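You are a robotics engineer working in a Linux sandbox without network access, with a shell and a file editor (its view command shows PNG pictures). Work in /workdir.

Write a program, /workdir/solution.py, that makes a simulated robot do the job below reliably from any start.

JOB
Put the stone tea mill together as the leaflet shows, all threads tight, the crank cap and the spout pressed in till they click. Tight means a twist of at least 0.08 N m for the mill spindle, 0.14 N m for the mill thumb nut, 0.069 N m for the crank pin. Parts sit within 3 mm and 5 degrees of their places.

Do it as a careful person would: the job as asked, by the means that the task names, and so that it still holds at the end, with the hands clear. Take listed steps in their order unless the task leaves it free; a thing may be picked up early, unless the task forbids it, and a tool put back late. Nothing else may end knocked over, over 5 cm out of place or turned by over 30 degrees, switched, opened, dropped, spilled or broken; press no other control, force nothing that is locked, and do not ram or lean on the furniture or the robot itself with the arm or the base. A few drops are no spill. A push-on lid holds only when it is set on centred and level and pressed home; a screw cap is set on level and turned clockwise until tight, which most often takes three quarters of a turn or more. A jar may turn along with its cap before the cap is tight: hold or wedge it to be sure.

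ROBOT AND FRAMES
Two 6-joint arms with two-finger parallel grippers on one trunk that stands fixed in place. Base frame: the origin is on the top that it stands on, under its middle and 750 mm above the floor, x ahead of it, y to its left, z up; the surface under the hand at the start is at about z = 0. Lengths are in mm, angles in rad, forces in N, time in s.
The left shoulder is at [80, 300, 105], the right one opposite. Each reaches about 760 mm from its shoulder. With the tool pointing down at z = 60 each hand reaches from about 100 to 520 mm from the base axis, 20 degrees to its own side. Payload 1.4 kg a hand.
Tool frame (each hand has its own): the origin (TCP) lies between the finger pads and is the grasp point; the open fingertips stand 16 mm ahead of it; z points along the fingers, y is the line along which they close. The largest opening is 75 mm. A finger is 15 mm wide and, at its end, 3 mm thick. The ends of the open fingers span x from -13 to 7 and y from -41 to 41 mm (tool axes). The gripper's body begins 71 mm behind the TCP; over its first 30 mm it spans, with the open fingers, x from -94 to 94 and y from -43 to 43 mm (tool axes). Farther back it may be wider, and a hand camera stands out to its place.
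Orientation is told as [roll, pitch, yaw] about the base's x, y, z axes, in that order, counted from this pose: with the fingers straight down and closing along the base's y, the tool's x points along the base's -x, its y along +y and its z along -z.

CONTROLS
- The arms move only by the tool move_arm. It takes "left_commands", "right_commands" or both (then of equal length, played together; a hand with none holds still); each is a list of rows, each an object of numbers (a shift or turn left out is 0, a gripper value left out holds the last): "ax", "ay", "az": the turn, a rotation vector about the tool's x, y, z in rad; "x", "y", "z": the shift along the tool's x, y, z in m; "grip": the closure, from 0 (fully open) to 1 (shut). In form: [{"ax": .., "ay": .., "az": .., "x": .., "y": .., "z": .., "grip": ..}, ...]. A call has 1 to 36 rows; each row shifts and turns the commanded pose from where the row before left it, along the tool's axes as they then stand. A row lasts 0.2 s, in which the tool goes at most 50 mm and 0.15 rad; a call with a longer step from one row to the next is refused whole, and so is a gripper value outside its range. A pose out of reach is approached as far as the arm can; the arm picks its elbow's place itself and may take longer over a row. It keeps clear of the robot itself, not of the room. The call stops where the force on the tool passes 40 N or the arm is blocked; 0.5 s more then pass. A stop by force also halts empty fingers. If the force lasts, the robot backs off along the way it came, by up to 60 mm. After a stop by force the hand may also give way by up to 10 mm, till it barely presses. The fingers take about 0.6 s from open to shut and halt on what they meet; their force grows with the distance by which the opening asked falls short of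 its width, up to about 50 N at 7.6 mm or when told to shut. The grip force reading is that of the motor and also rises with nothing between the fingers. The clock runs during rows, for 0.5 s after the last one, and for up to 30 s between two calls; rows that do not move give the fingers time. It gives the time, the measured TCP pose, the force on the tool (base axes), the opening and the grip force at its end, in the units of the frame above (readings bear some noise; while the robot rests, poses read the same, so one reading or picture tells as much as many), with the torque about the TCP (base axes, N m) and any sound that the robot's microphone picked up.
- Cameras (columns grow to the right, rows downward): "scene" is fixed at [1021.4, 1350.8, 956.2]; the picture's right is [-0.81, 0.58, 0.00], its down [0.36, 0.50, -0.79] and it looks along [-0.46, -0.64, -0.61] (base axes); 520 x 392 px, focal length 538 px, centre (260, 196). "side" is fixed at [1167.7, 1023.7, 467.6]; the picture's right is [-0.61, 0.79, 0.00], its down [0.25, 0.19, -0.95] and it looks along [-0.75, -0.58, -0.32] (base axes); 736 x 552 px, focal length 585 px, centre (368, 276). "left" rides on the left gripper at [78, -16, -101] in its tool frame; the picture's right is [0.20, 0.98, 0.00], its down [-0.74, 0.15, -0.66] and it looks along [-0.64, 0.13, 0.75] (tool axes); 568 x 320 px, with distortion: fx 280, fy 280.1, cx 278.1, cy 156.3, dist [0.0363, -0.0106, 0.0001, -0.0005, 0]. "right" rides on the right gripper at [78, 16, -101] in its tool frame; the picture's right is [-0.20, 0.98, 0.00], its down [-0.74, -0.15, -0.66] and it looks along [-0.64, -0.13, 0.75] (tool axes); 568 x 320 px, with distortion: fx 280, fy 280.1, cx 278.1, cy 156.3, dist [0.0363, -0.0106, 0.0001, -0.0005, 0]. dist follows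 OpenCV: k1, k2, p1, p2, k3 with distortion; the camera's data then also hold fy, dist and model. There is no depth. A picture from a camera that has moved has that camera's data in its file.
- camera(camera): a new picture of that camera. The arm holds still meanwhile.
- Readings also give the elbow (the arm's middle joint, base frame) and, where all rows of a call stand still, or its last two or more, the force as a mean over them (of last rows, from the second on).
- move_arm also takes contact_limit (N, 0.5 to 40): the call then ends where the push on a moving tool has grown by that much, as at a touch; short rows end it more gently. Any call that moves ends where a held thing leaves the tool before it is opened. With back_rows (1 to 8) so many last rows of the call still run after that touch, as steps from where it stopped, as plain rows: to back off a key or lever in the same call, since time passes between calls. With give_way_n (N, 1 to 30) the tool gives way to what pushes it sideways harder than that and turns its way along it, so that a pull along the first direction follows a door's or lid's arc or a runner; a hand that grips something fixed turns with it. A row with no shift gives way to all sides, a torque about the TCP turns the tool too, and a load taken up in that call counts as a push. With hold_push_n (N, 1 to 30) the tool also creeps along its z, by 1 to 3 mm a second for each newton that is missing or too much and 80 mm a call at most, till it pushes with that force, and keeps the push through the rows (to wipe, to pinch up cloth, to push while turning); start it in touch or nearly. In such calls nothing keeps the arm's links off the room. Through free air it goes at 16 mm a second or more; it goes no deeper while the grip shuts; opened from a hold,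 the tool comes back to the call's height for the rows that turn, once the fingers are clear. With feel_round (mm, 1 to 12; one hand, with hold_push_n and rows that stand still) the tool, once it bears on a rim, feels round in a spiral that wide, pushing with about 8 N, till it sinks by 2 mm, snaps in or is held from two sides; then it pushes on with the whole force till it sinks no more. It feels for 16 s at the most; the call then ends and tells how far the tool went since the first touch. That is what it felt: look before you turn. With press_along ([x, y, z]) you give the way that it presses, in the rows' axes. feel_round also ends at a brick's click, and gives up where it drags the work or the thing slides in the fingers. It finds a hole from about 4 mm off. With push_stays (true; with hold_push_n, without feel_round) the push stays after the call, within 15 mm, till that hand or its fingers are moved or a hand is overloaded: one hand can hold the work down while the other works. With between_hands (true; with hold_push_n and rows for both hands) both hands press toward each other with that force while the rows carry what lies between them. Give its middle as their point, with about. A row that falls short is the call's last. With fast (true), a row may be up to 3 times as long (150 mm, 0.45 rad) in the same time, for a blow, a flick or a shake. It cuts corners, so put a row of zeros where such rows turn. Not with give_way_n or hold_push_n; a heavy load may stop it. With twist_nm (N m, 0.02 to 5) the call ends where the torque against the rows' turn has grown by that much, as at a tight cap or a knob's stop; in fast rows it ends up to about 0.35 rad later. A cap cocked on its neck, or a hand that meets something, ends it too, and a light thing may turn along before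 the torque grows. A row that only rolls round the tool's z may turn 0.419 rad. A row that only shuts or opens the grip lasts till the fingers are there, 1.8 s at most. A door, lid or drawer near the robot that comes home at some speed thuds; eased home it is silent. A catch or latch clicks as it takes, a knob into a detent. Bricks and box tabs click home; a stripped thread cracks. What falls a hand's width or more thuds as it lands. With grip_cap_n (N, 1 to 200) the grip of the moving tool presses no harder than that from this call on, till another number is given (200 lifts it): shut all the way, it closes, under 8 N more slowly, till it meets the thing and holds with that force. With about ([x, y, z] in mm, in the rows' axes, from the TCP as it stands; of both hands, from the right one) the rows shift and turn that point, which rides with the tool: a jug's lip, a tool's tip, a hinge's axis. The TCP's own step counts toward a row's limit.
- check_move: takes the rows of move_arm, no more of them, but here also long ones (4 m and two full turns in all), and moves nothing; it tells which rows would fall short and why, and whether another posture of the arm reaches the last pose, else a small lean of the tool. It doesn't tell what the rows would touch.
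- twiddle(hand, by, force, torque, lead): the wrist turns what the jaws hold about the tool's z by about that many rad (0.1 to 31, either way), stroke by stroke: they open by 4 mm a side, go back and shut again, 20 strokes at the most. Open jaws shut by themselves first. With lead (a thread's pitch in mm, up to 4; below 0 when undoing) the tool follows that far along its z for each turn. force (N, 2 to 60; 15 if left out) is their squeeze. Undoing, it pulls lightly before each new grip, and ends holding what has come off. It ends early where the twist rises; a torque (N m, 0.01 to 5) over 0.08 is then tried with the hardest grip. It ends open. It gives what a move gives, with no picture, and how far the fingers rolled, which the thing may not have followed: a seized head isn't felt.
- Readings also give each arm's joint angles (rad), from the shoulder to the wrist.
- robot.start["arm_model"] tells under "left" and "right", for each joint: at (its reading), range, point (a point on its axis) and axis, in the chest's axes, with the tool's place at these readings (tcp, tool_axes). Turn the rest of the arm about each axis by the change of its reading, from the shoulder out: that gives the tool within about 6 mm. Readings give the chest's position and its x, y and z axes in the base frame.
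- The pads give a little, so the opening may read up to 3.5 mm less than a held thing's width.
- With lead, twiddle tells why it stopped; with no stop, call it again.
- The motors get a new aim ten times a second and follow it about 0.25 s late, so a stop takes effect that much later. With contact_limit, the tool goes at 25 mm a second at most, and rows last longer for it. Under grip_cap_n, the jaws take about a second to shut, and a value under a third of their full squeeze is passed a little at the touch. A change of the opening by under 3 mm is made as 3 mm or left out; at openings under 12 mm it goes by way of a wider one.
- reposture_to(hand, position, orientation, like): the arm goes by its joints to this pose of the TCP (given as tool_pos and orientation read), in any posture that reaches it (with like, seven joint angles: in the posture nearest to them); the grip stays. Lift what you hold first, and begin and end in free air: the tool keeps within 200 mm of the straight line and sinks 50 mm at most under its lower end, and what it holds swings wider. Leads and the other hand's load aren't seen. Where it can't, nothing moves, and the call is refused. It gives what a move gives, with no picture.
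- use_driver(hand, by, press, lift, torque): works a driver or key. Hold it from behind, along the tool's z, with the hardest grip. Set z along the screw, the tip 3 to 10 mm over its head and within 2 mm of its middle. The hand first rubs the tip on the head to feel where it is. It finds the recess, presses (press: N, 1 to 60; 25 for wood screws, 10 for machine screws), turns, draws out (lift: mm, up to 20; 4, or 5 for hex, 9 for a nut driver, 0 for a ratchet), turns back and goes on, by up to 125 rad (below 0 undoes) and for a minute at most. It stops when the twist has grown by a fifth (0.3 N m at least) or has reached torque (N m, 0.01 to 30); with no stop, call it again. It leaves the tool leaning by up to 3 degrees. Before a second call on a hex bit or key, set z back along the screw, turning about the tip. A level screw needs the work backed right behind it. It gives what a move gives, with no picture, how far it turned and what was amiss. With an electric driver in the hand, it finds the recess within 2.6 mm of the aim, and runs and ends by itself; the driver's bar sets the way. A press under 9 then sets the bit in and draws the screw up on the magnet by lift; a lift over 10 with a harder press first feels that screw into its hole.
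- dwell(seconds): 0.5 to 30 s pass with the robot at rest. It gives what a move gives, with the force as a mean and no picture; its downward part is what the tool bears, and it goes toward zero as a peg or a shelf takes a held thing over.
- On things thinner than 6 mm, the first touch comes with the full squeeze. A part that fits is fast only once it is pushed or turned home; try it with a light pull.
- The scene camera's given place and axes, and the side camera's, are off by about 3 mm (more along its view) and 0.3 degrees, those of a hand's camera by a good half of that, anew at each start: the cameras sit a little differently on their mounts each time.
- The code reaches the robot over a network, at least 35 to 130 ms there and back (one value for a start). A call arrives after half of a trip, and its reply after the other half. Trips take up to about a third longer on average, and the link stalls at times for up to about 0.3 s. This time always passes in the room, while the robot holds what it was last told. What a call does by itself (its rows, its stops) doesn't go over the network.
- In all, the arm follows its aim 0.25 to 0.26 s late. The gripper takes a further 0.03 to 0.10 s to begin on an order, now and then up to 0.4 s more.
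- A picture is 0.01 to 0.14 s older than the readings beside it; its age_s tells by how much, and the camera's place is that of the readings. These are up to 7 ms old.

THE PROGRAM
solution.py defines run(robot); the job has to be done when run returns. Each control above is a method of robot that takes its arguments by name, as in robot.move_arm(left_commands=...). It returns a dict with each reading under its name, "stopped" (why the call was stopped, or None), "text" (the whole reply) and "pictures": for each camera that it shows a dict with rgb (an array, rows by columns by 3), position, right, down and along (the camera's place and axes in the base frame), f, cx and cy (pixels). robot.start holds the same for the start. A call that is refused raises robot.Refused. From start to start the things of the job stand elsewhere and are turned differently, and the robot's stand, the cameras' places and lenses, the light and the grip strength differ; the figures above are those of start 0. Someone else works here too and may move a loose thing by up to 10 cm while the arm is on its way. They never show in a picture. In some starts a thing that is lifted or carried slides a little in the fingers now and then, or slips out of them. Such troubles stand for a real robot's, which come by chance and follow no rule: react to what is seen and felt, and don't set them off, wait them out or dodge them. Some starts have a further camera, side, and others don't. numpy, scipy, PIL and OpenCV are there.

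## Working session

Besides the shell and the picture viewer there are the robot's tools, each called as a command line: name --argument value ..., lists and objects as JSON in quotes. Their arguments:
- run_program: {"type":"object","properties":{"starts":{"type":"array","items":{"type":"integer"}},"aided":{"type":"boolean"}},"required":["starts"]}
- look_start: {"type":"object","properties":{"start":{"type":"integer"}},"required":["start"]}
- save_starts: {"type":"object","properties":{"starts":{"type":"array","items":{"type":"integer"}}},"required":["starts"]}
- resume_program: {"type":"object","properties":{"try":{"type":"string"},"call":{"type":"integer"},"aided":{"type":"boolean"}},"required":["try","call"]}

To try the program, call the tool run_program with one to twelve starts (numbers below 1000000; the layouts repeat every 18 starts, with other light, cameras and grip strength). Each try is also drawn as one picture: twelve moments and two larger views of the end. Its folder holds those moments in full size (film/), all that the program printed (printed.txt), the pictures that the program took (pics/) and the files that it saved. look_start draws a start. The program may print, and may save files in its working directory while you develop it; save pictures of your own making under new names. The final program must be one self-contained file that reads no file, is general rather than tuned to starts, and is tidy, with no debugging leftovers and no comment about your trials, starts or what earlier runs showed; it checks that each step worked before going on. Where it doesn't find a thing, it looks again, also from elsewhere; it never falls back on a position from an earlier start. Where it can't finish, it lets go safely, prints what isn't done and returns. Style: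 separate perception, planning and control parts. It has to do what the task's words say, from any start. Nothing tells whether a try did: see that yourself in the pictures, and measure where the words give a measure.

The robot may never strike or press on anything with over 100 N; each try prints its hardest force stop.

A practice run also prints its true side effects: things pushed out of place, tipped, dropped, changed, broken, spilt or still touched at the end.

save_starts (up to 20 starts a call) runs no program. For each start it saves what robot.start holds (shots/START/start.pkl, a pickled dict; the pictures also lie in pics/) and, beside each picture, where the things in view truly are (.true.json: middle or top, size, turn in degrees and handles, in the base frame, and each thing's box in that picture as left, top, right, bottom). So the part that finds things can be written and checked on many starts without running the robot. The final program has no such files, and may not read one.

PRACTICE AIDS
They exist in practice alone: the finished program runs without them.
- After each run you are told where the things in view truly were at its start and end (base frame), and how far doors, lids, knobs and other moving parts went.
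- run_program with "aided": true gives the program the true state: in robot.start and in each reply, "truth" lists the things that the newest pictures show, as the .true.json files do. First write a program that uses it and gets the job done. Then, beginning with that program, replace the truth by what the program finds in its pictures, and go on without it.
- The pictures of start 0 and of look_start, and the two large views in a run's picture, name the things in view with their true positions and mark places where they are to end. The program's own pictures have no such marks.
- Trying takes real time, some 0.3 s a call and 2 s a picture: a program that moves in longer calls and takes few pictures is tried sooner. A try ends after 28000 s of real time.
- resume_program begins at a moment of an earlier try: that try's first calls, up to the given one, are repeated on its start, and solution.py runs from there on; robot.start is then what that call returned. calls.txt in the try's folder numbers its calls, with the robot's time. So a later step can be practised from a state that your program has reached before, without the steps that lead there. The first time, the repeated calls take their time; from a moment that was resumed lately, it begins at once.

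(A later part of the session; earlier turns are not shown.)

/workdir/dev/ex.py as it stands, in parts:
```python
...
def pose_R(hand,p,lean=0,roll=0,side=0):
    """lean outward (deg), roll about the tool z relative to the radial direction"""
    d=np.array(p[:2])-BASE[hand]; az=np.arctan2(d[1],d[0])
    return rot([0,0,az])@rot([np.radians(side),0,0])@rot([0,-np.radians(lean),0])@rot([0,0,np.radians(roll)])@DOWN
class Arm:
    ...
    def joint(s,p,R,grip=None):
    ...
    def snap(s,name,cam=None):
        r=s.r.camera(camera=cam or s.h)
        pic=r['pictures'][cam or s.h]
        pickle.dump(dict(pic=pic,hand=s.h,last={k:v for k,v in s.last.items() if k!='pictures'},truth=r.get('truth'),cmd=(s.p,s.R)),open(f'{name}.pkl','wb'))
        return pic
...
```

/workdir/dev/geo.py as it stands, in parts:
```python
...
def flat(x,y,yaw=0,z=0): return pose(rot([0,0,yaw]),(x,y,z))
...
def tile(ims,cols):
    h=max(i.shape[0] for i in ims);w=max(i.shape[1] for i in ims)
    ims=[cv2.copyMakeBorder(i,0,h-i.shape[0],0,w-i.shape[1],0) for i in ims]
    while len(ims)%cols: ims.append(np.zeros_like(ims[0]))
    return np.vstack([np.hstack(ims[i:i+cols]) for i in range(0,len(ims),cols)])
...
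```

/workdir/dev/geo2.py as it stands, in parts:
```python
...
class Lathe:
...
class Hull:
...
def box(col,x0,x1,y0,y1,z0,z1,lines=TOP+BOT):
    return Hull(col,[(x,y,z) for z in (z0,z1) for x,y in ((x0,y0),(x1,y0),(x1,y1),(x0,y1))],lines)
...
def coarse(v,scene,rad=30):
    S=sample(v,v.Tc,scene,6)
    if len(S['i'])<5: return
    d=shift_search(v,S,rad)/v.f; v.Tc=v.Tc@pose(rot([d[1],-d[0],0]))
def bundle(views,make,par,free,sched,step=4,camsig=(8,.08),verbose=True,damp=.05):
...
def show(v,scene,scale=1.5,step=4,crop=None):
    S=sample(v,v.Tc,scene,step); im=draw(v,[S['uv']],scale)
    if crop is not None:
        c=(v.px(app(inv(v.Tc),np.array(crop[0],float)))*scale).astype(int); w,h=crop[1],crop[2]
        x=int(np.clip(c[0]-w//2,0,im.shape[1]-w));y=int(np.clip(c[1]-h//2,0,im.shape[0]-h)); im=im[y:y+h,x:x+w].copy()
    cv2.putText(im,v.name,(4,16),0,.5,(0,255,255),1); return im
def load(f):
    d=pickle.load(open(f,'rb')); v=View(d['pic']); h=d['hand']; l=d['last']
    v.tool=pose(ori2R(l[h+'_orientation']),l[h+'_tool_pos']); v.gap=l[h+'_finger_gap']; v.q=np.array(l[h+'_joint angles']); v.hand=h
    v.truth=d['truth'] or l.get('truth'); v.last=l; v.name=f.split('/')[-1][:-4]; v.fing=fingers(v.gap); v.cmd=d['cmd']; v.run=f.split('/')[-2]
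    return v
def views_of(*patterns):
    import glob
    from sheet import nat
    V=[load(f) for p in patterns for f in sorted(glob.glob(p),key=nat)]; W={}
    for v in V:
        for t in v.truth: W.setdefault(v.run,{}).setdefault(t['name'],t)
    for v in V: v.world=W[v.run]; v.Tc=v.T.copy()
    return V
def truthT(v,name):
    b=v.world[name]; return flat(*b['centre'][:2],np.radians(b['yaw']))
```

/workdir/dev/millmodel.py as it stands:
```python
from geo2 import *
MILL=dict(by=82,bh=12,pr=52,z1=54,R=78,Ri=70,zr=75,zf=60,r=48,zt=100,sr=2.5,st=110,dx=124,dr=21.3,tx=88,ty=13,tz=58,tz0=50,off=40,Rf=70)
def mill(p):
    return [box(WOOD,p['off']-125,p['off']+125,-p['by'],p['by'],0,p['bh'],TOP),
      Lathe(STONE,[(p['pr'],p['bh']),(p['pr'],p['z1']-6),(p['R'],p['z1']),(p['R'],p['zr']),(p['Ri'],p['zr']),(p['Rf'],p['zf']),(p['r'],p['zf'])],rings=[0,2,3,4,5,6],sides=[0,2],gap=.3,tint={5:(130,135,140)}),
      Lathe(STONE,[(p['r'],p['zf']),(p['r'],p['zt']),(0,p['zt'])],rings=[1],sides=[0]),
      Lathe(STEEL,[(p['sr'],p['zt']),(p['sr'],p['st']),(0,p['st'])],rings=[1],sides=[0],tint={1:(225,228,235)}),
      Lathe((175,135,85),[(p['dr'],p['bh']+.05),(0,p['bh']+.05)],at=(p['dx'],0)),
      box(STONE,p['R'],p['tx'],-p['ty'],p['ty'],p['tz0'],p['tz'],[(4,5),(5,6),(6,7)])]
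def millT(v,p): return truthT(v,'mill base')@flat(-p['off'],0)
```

View /workdir/tmp/a.png

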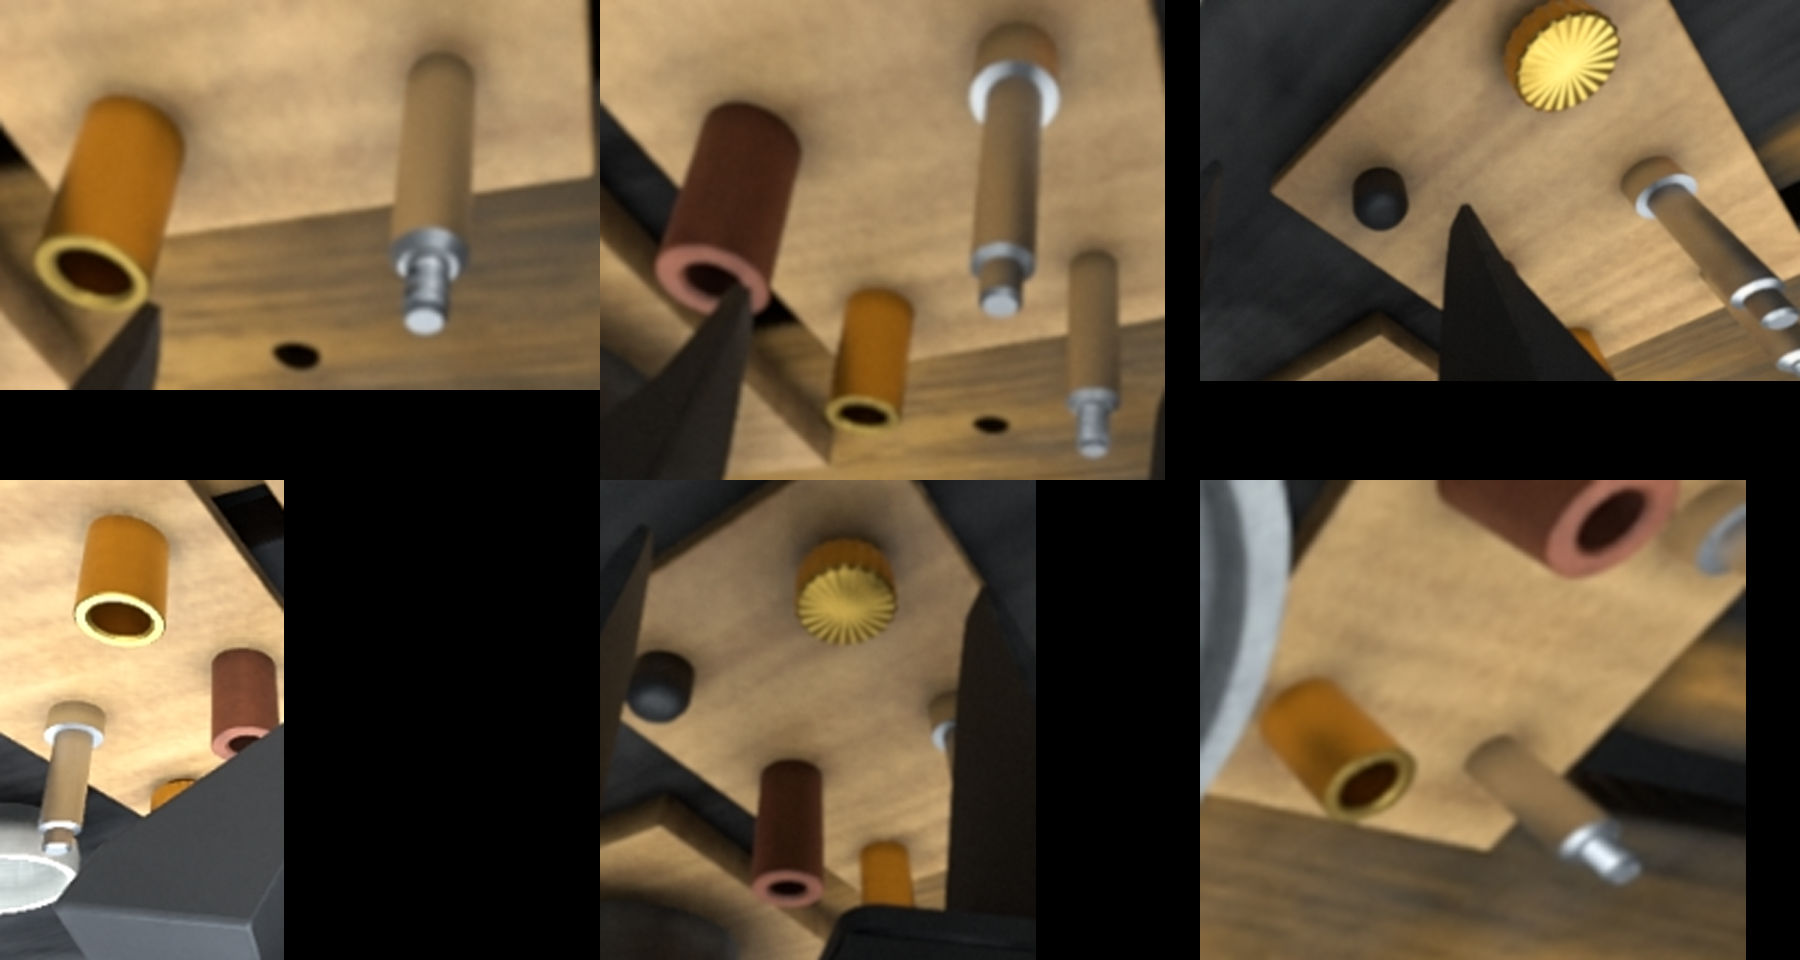

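```bash
cd /workdir; cat > dev/partmodel.py <<'EOF'
from millmodel import *
MILL.update(pickle.load(open('/workdir/tmp/mill2.pkl','rb'))[0])
PEG=dict(ph=10,px=62.5,py=97.5,sl_r=11,sl_i=7.8,sl_h=40,g_r=12,g_i=6.8,g_h=44,sp_r=7,sp_z=47,sp_t=3.7,sp_h=59,pi_f=8.8,pi_fh=12,pi_r=6,pi_z=57,pi_t=3.7,pi_h=65,n_r=12.7,n_z=14,n_t=11.5,n_h=17,c_r=10,c_z=11,c_t=6,c_h=16,c_m=8.8,c_mz=14)
def pegparts(p):
    return dict(sleeve=[Lathe(BRASS,[(p['sl_r'],0),(p['sl_r'],p['sl_h']),(p['sl_i'],p['sl_h']),(p['sl_i'],0)],rings=[0,1,2],tint={0:(170,105,25),2:(60,30,8)})],
     grip=[Lathe(ROSE,[(p['g_r'],0),(p['g_r'],p['g_h']),(p['g_i'],p['g_h']),(p['g_i'],0)],rings=[0,1,2],tint={2:(35,18,15)})],
     spindle=[Lathe(STEEL,[(p['sp_r'],0),(p['sp_r'],p['sp_z']),(p['sp_t'],p['sp_z']),(p['sp_t'],p['sp_h']),(0,p['sp_h'])],rings=[0,1,3],tint={0:(140,115,85),2:(125,128,135)})],
     pin=[Lathe(STEEL,[(p['pi_f'],0),(p['pi_f'],p['pi_fh']),(p['pi_r'],p['pi_fh']),(p['pi_r'],p['pi_z']),(p['pi_t'],p['pi_z']),(p['pi_t'],p['pi_h']),(0,p['pi_h'])],tint={0:(140,115,85),2:(140,115,85),4:(130,115,100)})],
     nut=[Lathe(BRASS,[(p['n_r'],0),(p['n_r'],p['n_z']),(p['n_t'],p['n_h']),(0,p['n_h'])],rings=[0,1],tint={0:(140,85,20),1:(215,175,60),2:(225,190,70)})],
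     cap=[Lathe(BLACK,[(p['c_r'],0),(p['c_r'],p['c_z']),(p['c_m'],p['c_mz']),(p['c_t'],p['c_h']),(0,p['c_h'])],tint={0:(35,32,32),1:(35,32,32),2:(35,32,32),3:(35,32,32)})])
SPOT=dict(sleeve=(34,68),grip=(34,0),cap=(34,-68),spindle=(-34,68),pin=(-34,0),nut=(-34,-68))
def pegscene(p,T):
    return [([box(WOOD,-p['px'],p['px'],-p['py'],p['py'],0,p['ph'],TOP)],T)]+[(b,T@flat(*SPOT[k],0,p['ph'])) for k,b in pegparts(p).items()]
EOF
cat > tmp/t1.py <<'EOF'
import sys; sys.path.insert(0,'dev')
from partmodel import *
V=views_of('runs/005_start1/peg*.pkl','runs/005_start5/peg*.pkl','runs/004_start1/peg*.pkl')
p=dict(PEG); make=lambda p,v:pegscene(p,truthT(v,'peg board'))
for v in V: coarse(v,make(p,v))
bundle(V,make,p,[],[(12,5),(10,4),(10,3),(8,2),(6,2),(4,1)],step=3)
G=[v for v in V if v.fit[1]>.4]
free=[k for k in p if k not in('ph',)]
bundle(G,make,p,free,[(4,1.5),(4,1),(3,.7),(3,.5),(2,.5),(2,.5)],step=2.5,damp=2)
print([round(v.fit[1],2) for v in V])
pickle.dump(p,open('tmp/peg1.pkl','wb'))
cv2.imwrite('tmp/a.png',tile([show(v,make(p,v),2,3,(truthT(v,'peg board')[:3,3]+[0,0,30],800,400)) for v in (V[0],V[14],V[-6],V[-2])],2))
EOF
python3 tmp/t1.py
```

```text
med 0.278 
med 0.15 px=62.33(0.03) py=97.13(0.05) sl_r=10.74(0.03) sl_i=7.60(0.06) sl_h=39.79(0.09) g_r=11.81(0.02) g_i=6.36(0.05) g_h=43.97(0.10) sp_r=6.84(0.03) sp_z=44.92(0.12) sp_t=2.98(0.04) sp_h=59.32(0.11) pi_f=9.03(0.04) pi_fh=12.35(0.12) pi_r=5.86(0.02) pi_z=56.11(0.13) pi_t=3.00(0.04) pi_h=65.12(0.14) n_r=13.02(0.04) n_z=16.71(0.14) n_t=11.74(0.71) n_h=17.10(0.71) c_r=9.66(0.05) c_z=7.17(0.57) c_t=8.75(0.17) c_h=13.60(0.28) c_m=9.92(0.08) c_mz=10.52(0.30)
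[0.88, 0.91, 0.9, 0.87, 0.81, 0.9, 0.88, 0.89, 0.88, 0.83, 0.91, 0.85, 0.89, 0.88, 0.89, 0.86, 0.89, 0.92, 0.91, 0.89, 0.91, 0.85, 0.9, 0.87, 0.92, 0.86, 0.86, 0.81, 0.89, 0.82, 0.9, 0.85, 0.91, 0.8, 0.83]
```

View /workdir/tmp/a.png

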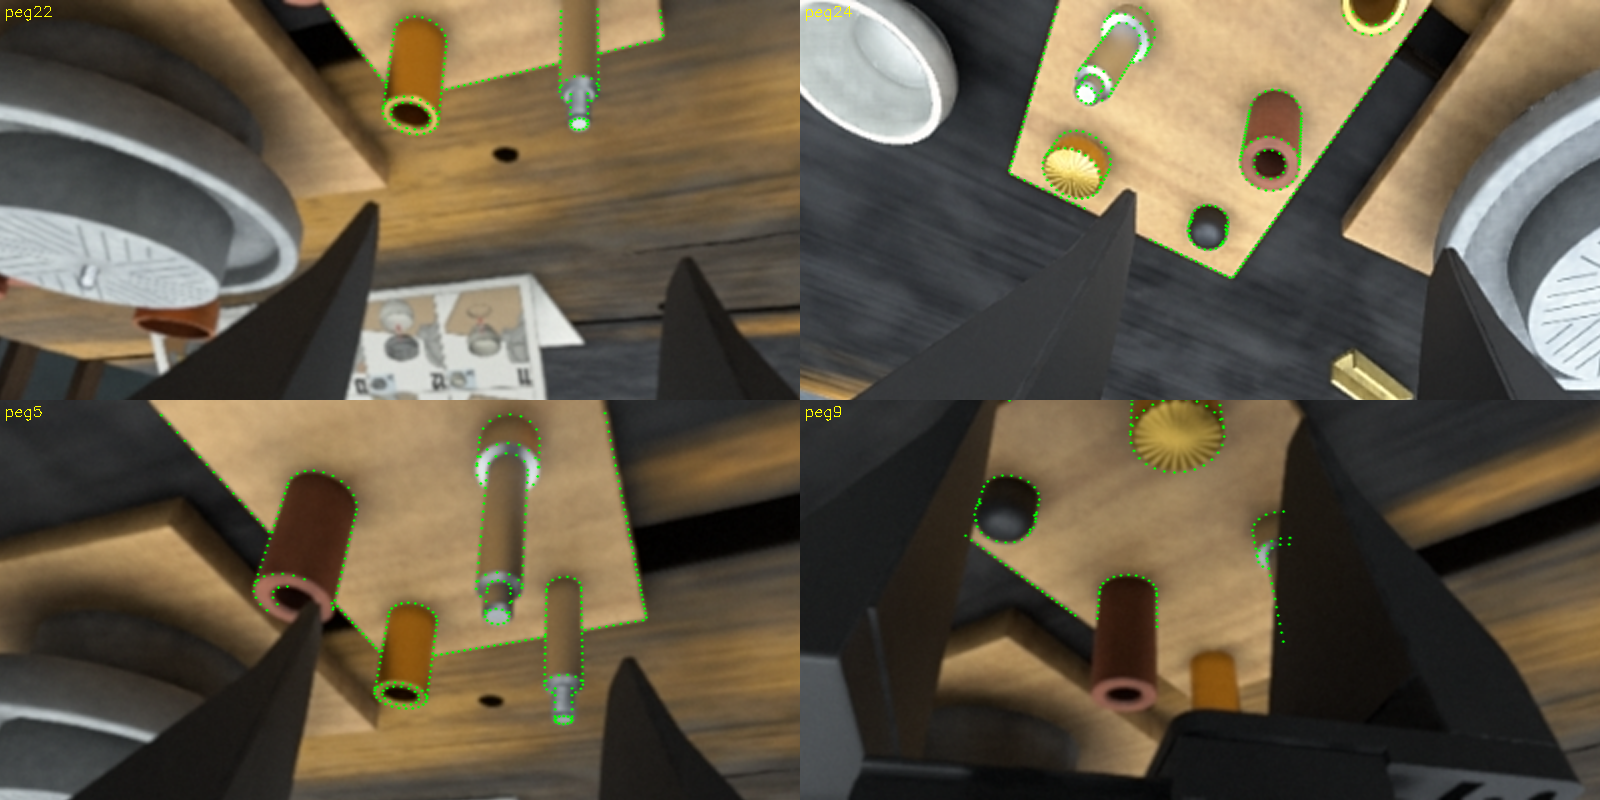

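```bash
cd /workdir
cat >> dev/partmodel.py <<'EOF'
PEG.update(pickle.load(open('/workdir/tmp/peg1.pkl','rb')))
OTH=dict(r_r=48,r_z=28,r_t=45,r_h=32,h_r=22,h_h=46,h_i=17.5,h_a=11.5,h_c=8,a_x=93,a_y=12,a_z0=8,a_z=22,s_x=83,s_z=32,s_r=2,r_off=22.5,
  ho_b=26,ho_z=14,ho_z2=34,ho_r=30,ho_h=50,ho_i=27,l_r=30,l_z0=6,l_z=10,l_p=26,l_k=9,l_kz=13,l_kh=30,l_kt=7,l_h=33,
  b_f=19,b_m=26,b_mz=14,b_r=29,b_h=34,b_i=26,b_fi=17,b_fz=5,v_b=24,v_z=14,v_r=29,v_h=18,v_i=26,v_m=20,v_mz=3,
  t_x=32.5,t_y=11,t_i=8,t_h=18,t_k=14,t_n=4,t_f=3)
def others(p):
    wall=lambda s:Hull(BAMBOO,[(x,s*y,z) for y in (p['t_i'],p['t_y']) for x,z in ((-p['t_x'],0),(p['t_x'],0),(p['t_x'],p['t_n']),(p['t_k'],p['t_h']),(-p['t_x'],p['t_h']))],
        [(2,3),(3,4),(4,0),(5,6),(6,7),(7,8),(8,9),(9,5),(4,9)])
    return {'runner stone':[Lathe(STONE,[(p['r_r'],0),(p['r_r'],p['r_z']),(p['r_t'],p['r_h']),(p['h_r'],p['r_h'])],rings=[0,1]),
        Lathe(BRASS,[(p['h_r'],p['r_h']),(p['h_r'],p['h_h']),(p['h_i'],p['h_h']),(p['h_i'],p['r_h']),(p['h_a'],p['r_h']),(p['h_a'],p['h_h']),(p['h_c'],p['h_h']),(p['h_c'],0)],rings=[0,1,2,5,6],sides=[0],tint={0:(130,110,45),2:(40,30,8),3:(40,30,8),4:(60,48,15),6:(40,30,8)}),
        box(WOOD,-p['a_x'],-p['r_r']+1,-p['a_y'],p['a_y'],p['a_z0'],p['a_z'],[(4,5),(6,7),(7,4),(0,1),(2,3),(3,0),(0,4),(3,7)]),
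        Lathe(STEEL,[(p['s_r'],p['a_z']),(p['s_r'],p['s_z']),(0,p['s_z'])],rings=[1],at=(-p['s_x'],0),tint={1:(235,238,245)})],
      'copper hopper':[Lathe(COPPER,[(p['ho_b'],0),(p['ho_b'],p['ho_z']),(p['ho_r'],p['ho_z2']),(p['ho_r'],p['ho_h']),(p['ho_i'],p['ho_h']),(p['ho_i']-4,0)],rings=[0,3,4],tint={4:(55,18,6)})],
      'hopper lid':[Lathe(CLAY,[(p['l_p'],0),(p['l_p'],p['l_z0']),(p['l_r'],p['l_z0']),(p['l_r'],p['l_z']),(p['l_k'],p['l_kz']),(p['l_k'],p['l_kh']),(p['l_kt'],p['l_h']),(0,p['l_h'])],rings=[2,3,4,5])],
      'powder bowl':[Lathe(CHINA,[(p['b_f'],0),(p['b_m'],p['b_mz']),(p['b_r'],p['b_h']),(p['b_i'],p['b_h']),(p['b_fi'],p['b_fz']),(0,p['b_fz'])],rings=[0,2,3],tint={3:(130,132,125),4:(140,142,135)})],
      'powder sieve':[Lathe(STEEL,[(p['v_b'],0),(p['v_b'],p['v_z']),(p['v_r'],p['v_z']),(p['v_r'],p['v_h']),(p['v_i'],p['v_h']),(p['v_m'],p['v_mz']),(0,p['v_mz'])],rings=[3,4],sides=[2],tint={0:(70,70,72),2:(80,80,84),4:(100,103,110),5:(130,135,145)})],
      'bamboo spout':[wall(1),wall(-1),box((165,150,85),-p['t_x'],p['t_x'],-p['t_i'],p['t_i'],0,p['t_f'],[(5,6),(7,4)])]}
EOF
cat > tmp/t1.py <<'EOF'
import sys; sys.path.insert(0,'dev')
from partmodel import *
p=dict(OTH); ims=[]
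MB=mill(MILL)
out={}
for name,pats,pre in (('runner stone',['run*'],('r_','h_','a_','s_')),('copper hopper',['hop*','lid1'],('ho_',)),('hopper lid',['lid1','run0','run1','mill7','mill5','mill6'],('l_',)),('powder bowl',['bowl*','mill4','mill8','peg9'],('b_',)),('powder sieve',['sieve*','peg9'],('v_',)),('bamboo spout',['spout*','mill4','mill5','mill8','lid0'],('t_',))):
    V=views_of(*[f'runs/004_start1/{q}.pkl' for q in pats])
    def make(p,v):
        T=truthT(v,name)
        if name=='runner stone': T=T@flat(p['r_off'],0)
        return [(others(p)[name],T)]
    for v in V:
        coarse(v,make(p,v),35)
    bundle(V,make,p,[],[(10,4),(8,3),(6,2),(4,1)],step=3,camsig=(4,.06),verbose=False)
    G=[v for v in V if v.fit[1]>.3]
    fixed=('r_r','h_h','a_x','ho_r','ho_h','l_r','l_h','b_r','b_h','v_r','v_h','t_x','t_h','r_off')
    bundle(G,make,p,[k for k in p if k.startswith(pre) and k not in fixed],[(6,2),(6,2),(4,1.5),(4,1),(3,.7),(3,.5),(2,.5)],step=2.5,damp=1,camsig=(4,.06))
    print(name,[round(v.fit[1],2) for v in V])
    ims+=[show(v,make(p,v),2,3,(truthT(v,name)[:3,3]+[0,0,15],450 if 1 else 0,300)) for v in (V[0],V[-1 if name!='powder bowl' else 2])]
pickle.dump(p,open('tmp/oth1.pkl','wb'))
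cv2.imwrite('tmp/a.png',tile(ims,4))
EOF
python3 tmp/t1.py
```

```text
med 0.214 r_z=29.07(0.10) r_t=46.31(0.47) r_h=31.13(0.15) h_r=21.27(0.05) h_i=16.65(0.04) h_a=11.29(0.05) h_c=8.21(0.06) a_y=11.70(0.09) a_z0=8.74(0.47) a_z=23.95(0.30) s_x=80.63(0.33) s_z=34.93(0.51) s_r=1.88(0.14)
runner stone [0.8, 0.77, 0.78, 0.8, 0.76, 0.7, 0.74]
med 0.126 ho_b=25.37(0.15) ho_z=14.29(0.74) ho_z2=30.77(0.71) ho_i=26.58(0.05)
copper hopper [0.95, 0.94, 0.94, 0.86, 0.86]
med 0.081 l_z0=9.49(0.51) l_z=9.49(0.51) l_p=26.00(1.00) l_k=9.36(0.20) l_kz=13.40(0.55) l_kh=27.91(0.53) l_kt=6.74(0.72)
hopper lid [0.83, 1.0, 0, 0.94, 0, 0.91]
med 0.16 b_f=19.07(0.27) b_m=22.73(0.36) b_mz=7.33(0.88) b_i=25.63(0.05) b_fi=17.00(1.00) b_fz=5.00(1.00)
powder bowl [0.91, 0.88, 0.81, 0, 0, 0.88]
med 0.123 v_b=24.00(1.00) v_z=14.00(1.00) v_i=26.09(0.07) v_m=20.00(1.00) v_mz=3.00(1.00)
powder sieve [1.0, 0.99, 0.95]
med 0.229 t_y=10.94(0.06) t_i=7.96(0.05) t_k=13.71(0.43) t_n=3.98(0.41) t_f=4.34(0.43)
bamboo spout [0.88, 0.8, 0.96, 0.81, 0.78, 0.93, 0.78]
```

View /workdir/tmp/a.png

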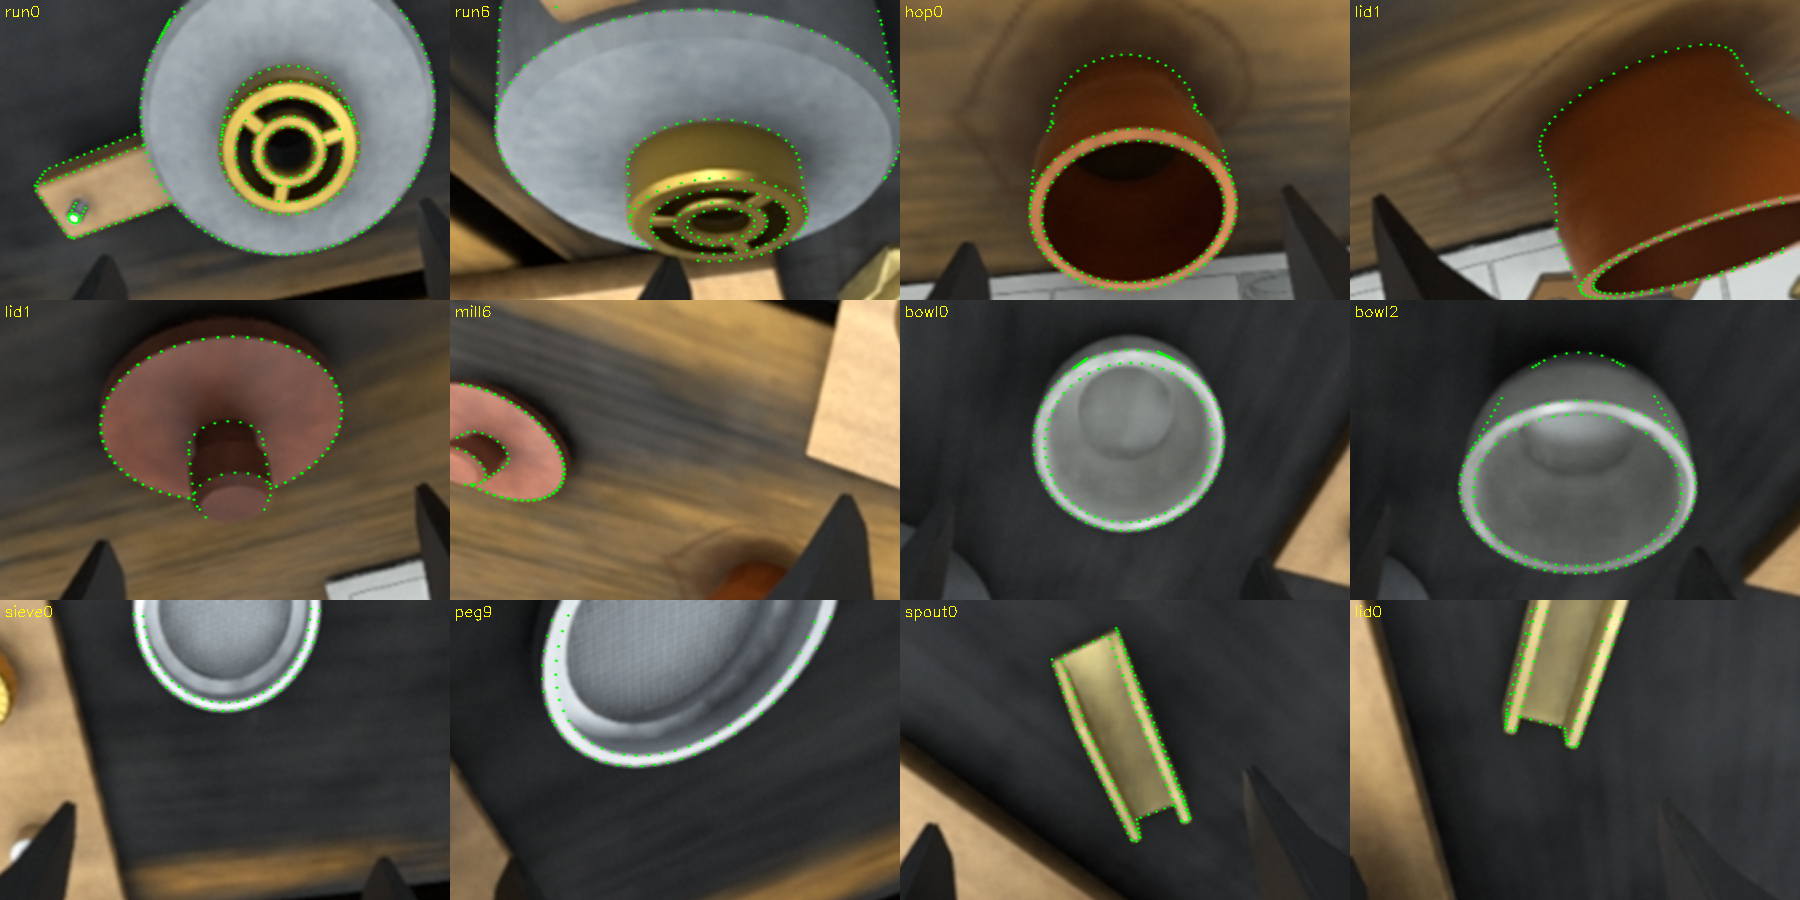

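```bash
cd /workdir
cat > solution.py <<'EOF'
import sys; sys.path.insert(0,'/workdir/dev')
from ex import *
def run(robot):
    L=Arm(robot,'left');R=Arm(robot,'right')
    def go(A,p,lean,roll=0,name=None,side=0):
        if A.joint(p,pose_R(A.h,p,lean,roll,side)) is None: return
        if name: A.snap(name)
        return True
    go(R,[400,-296,220],25)
    go(R,[560,-290,130],30,0,'leafA'); go(R,[565,-230,130],30,-10,'leafB'); go(R,[570,-150,130],30,-15,'leafC')
    go(R,[400,-296,220],25)
    go(R,[300,-110,160],2,-38)
    go(L,[380,250,220],25)
    go(L,[330,60,260],45,-25,'g0')
    go(L,[330,80,250],50,-25,'g1')
    for i,roll in enumerate((0,50,90)):
        go(R,[300,-110,160],2,roll); L.snap(f'g{i+2}')
EOF
```

```text
(no output)
```

run_program --starts '[1]' --aided true

```text
start 1: the program ran to its end; ended at 21 s after 32 calls; force stops 0; side effects: none; picture: runs/006_start1/film.png
truly, at the start (base frame, mm): mill base middle [315.0, -73.0, 55.0], turned -93.0 degrees; brass sleeve middle [320.0, 112.0, 30.0], turned -89.0 degrees; runner stone middle [229.0, -313.0, 23.0], turned 96.0 degrees; crank grip middle [252.0, 111.0, 32.0], turned -89.0 degrees; copper hopper middle [506.0, -213.0, 25.0], turned -112.0 degrees; hopper lid middle [441.0, -339.0, 17.0], turned -107.0 degrees; powder bowl middle [75.0, 122.0, 17.0], turned -107.0 degrees; powder sieve middle [169.0, 262.0, 9.0], turned -106.0 degrees; mill spindle middle [319.0, 180.0, 40.0], turned -89.0 degrees; mill thumb nut middle [183.0, 177.0, 18.0], turned -89.0 degrees; crank pin middle [251.0, 179.0, 43.0], turned -89.0 degrees; crank cap middle [184.0, 109.0, 18.0], turned -89.0 degrees; bamboo spout middle [178.0, -129.0, 9.0], turned -115.0 degrees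; peg board middle [251.0, 145.0, 10.0], turned -89.0 degrees; paper cup middle [203.0, 453.0, 73.0], turned -78.0 degrees; leaflet middle [665.0, -126.0, 133.0], turned -89.0 degrees
truly, at the end (base frame, mm): mill base middle [315.0, -73.0, 55.0], turned -93.0 degrees; brass sleeve middle [320.0, 112.0, 30.0], turned -89.0 degrees; runner stone middle [229.0, -313.0, 23.0], turned 96.0 degrees; crank grip middle [252.0, 111.0, 32.0], turned -89.0 degrees; copper hopper middle [506.0, -213.0, 25.0], turned -112.0 degrees; hopper lid middle [441.0, -339.0, 17.0], turned -107.0 degrees; powder bowl middle [75.0, 122.0, 17.0], turned -107.0 degrees; powder sieve middle [169.0, 262.0, 9.0], turned -106.0 degrees; mill spindle middle [319.0, 180.0, 40.0], turned -89.0 degrees; mill thumb nut middle [183.0, 177.0, 18.0], turned -89.0 degrees; crank pin middle [251.0, 179.0, 43.0], turned -89.0 degrees; crank cap middle [184.0, 109.0, 18.0], turned -89.0 degrees; bamboo spout middle [178.0, -129.0, 9.0], turned -115.0 degrees; peg board middle [251.0, 145.0, 10.0], turned -89.0 degrees; leaflet middle [665.0, -126.0, 133.0], turned -89.0 degrees; paper cup middle [203.0, 453.0, 73.0], turned -78.0 degrees
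```

```bash
cd /workdir; ls dev runs runs/006_start1; cat runs/006_start1/printed.txt | head -50; wc -l dev/*.py
```

```text
dev:
__pycache__
ex.py
geo.py
geo2.py
kin.py
millmodel.py
multi.py
partmodel.py
sheet.py

runs:
002_start1
003_start1
004_start1
005_start1
005_start5
006_start1

runs/006_start1:
calls.txt
film
film.png
g0.pkl
g1.pkl
g2.pkl
g3.pkl
g4.pkl
leafA.pkl
leafB.pkl
leafC.pkl
pics
printed.txt
solution.py
   67 dev/ex.py
  133 dev/geo.py
  166 dev/geo2.py
   39 dev/kin.py
   10 dev/millmodel.py
   69 dev/multi.py
   30 dev/partmodel.py
   16 dev/sheet.py
  530 total
```

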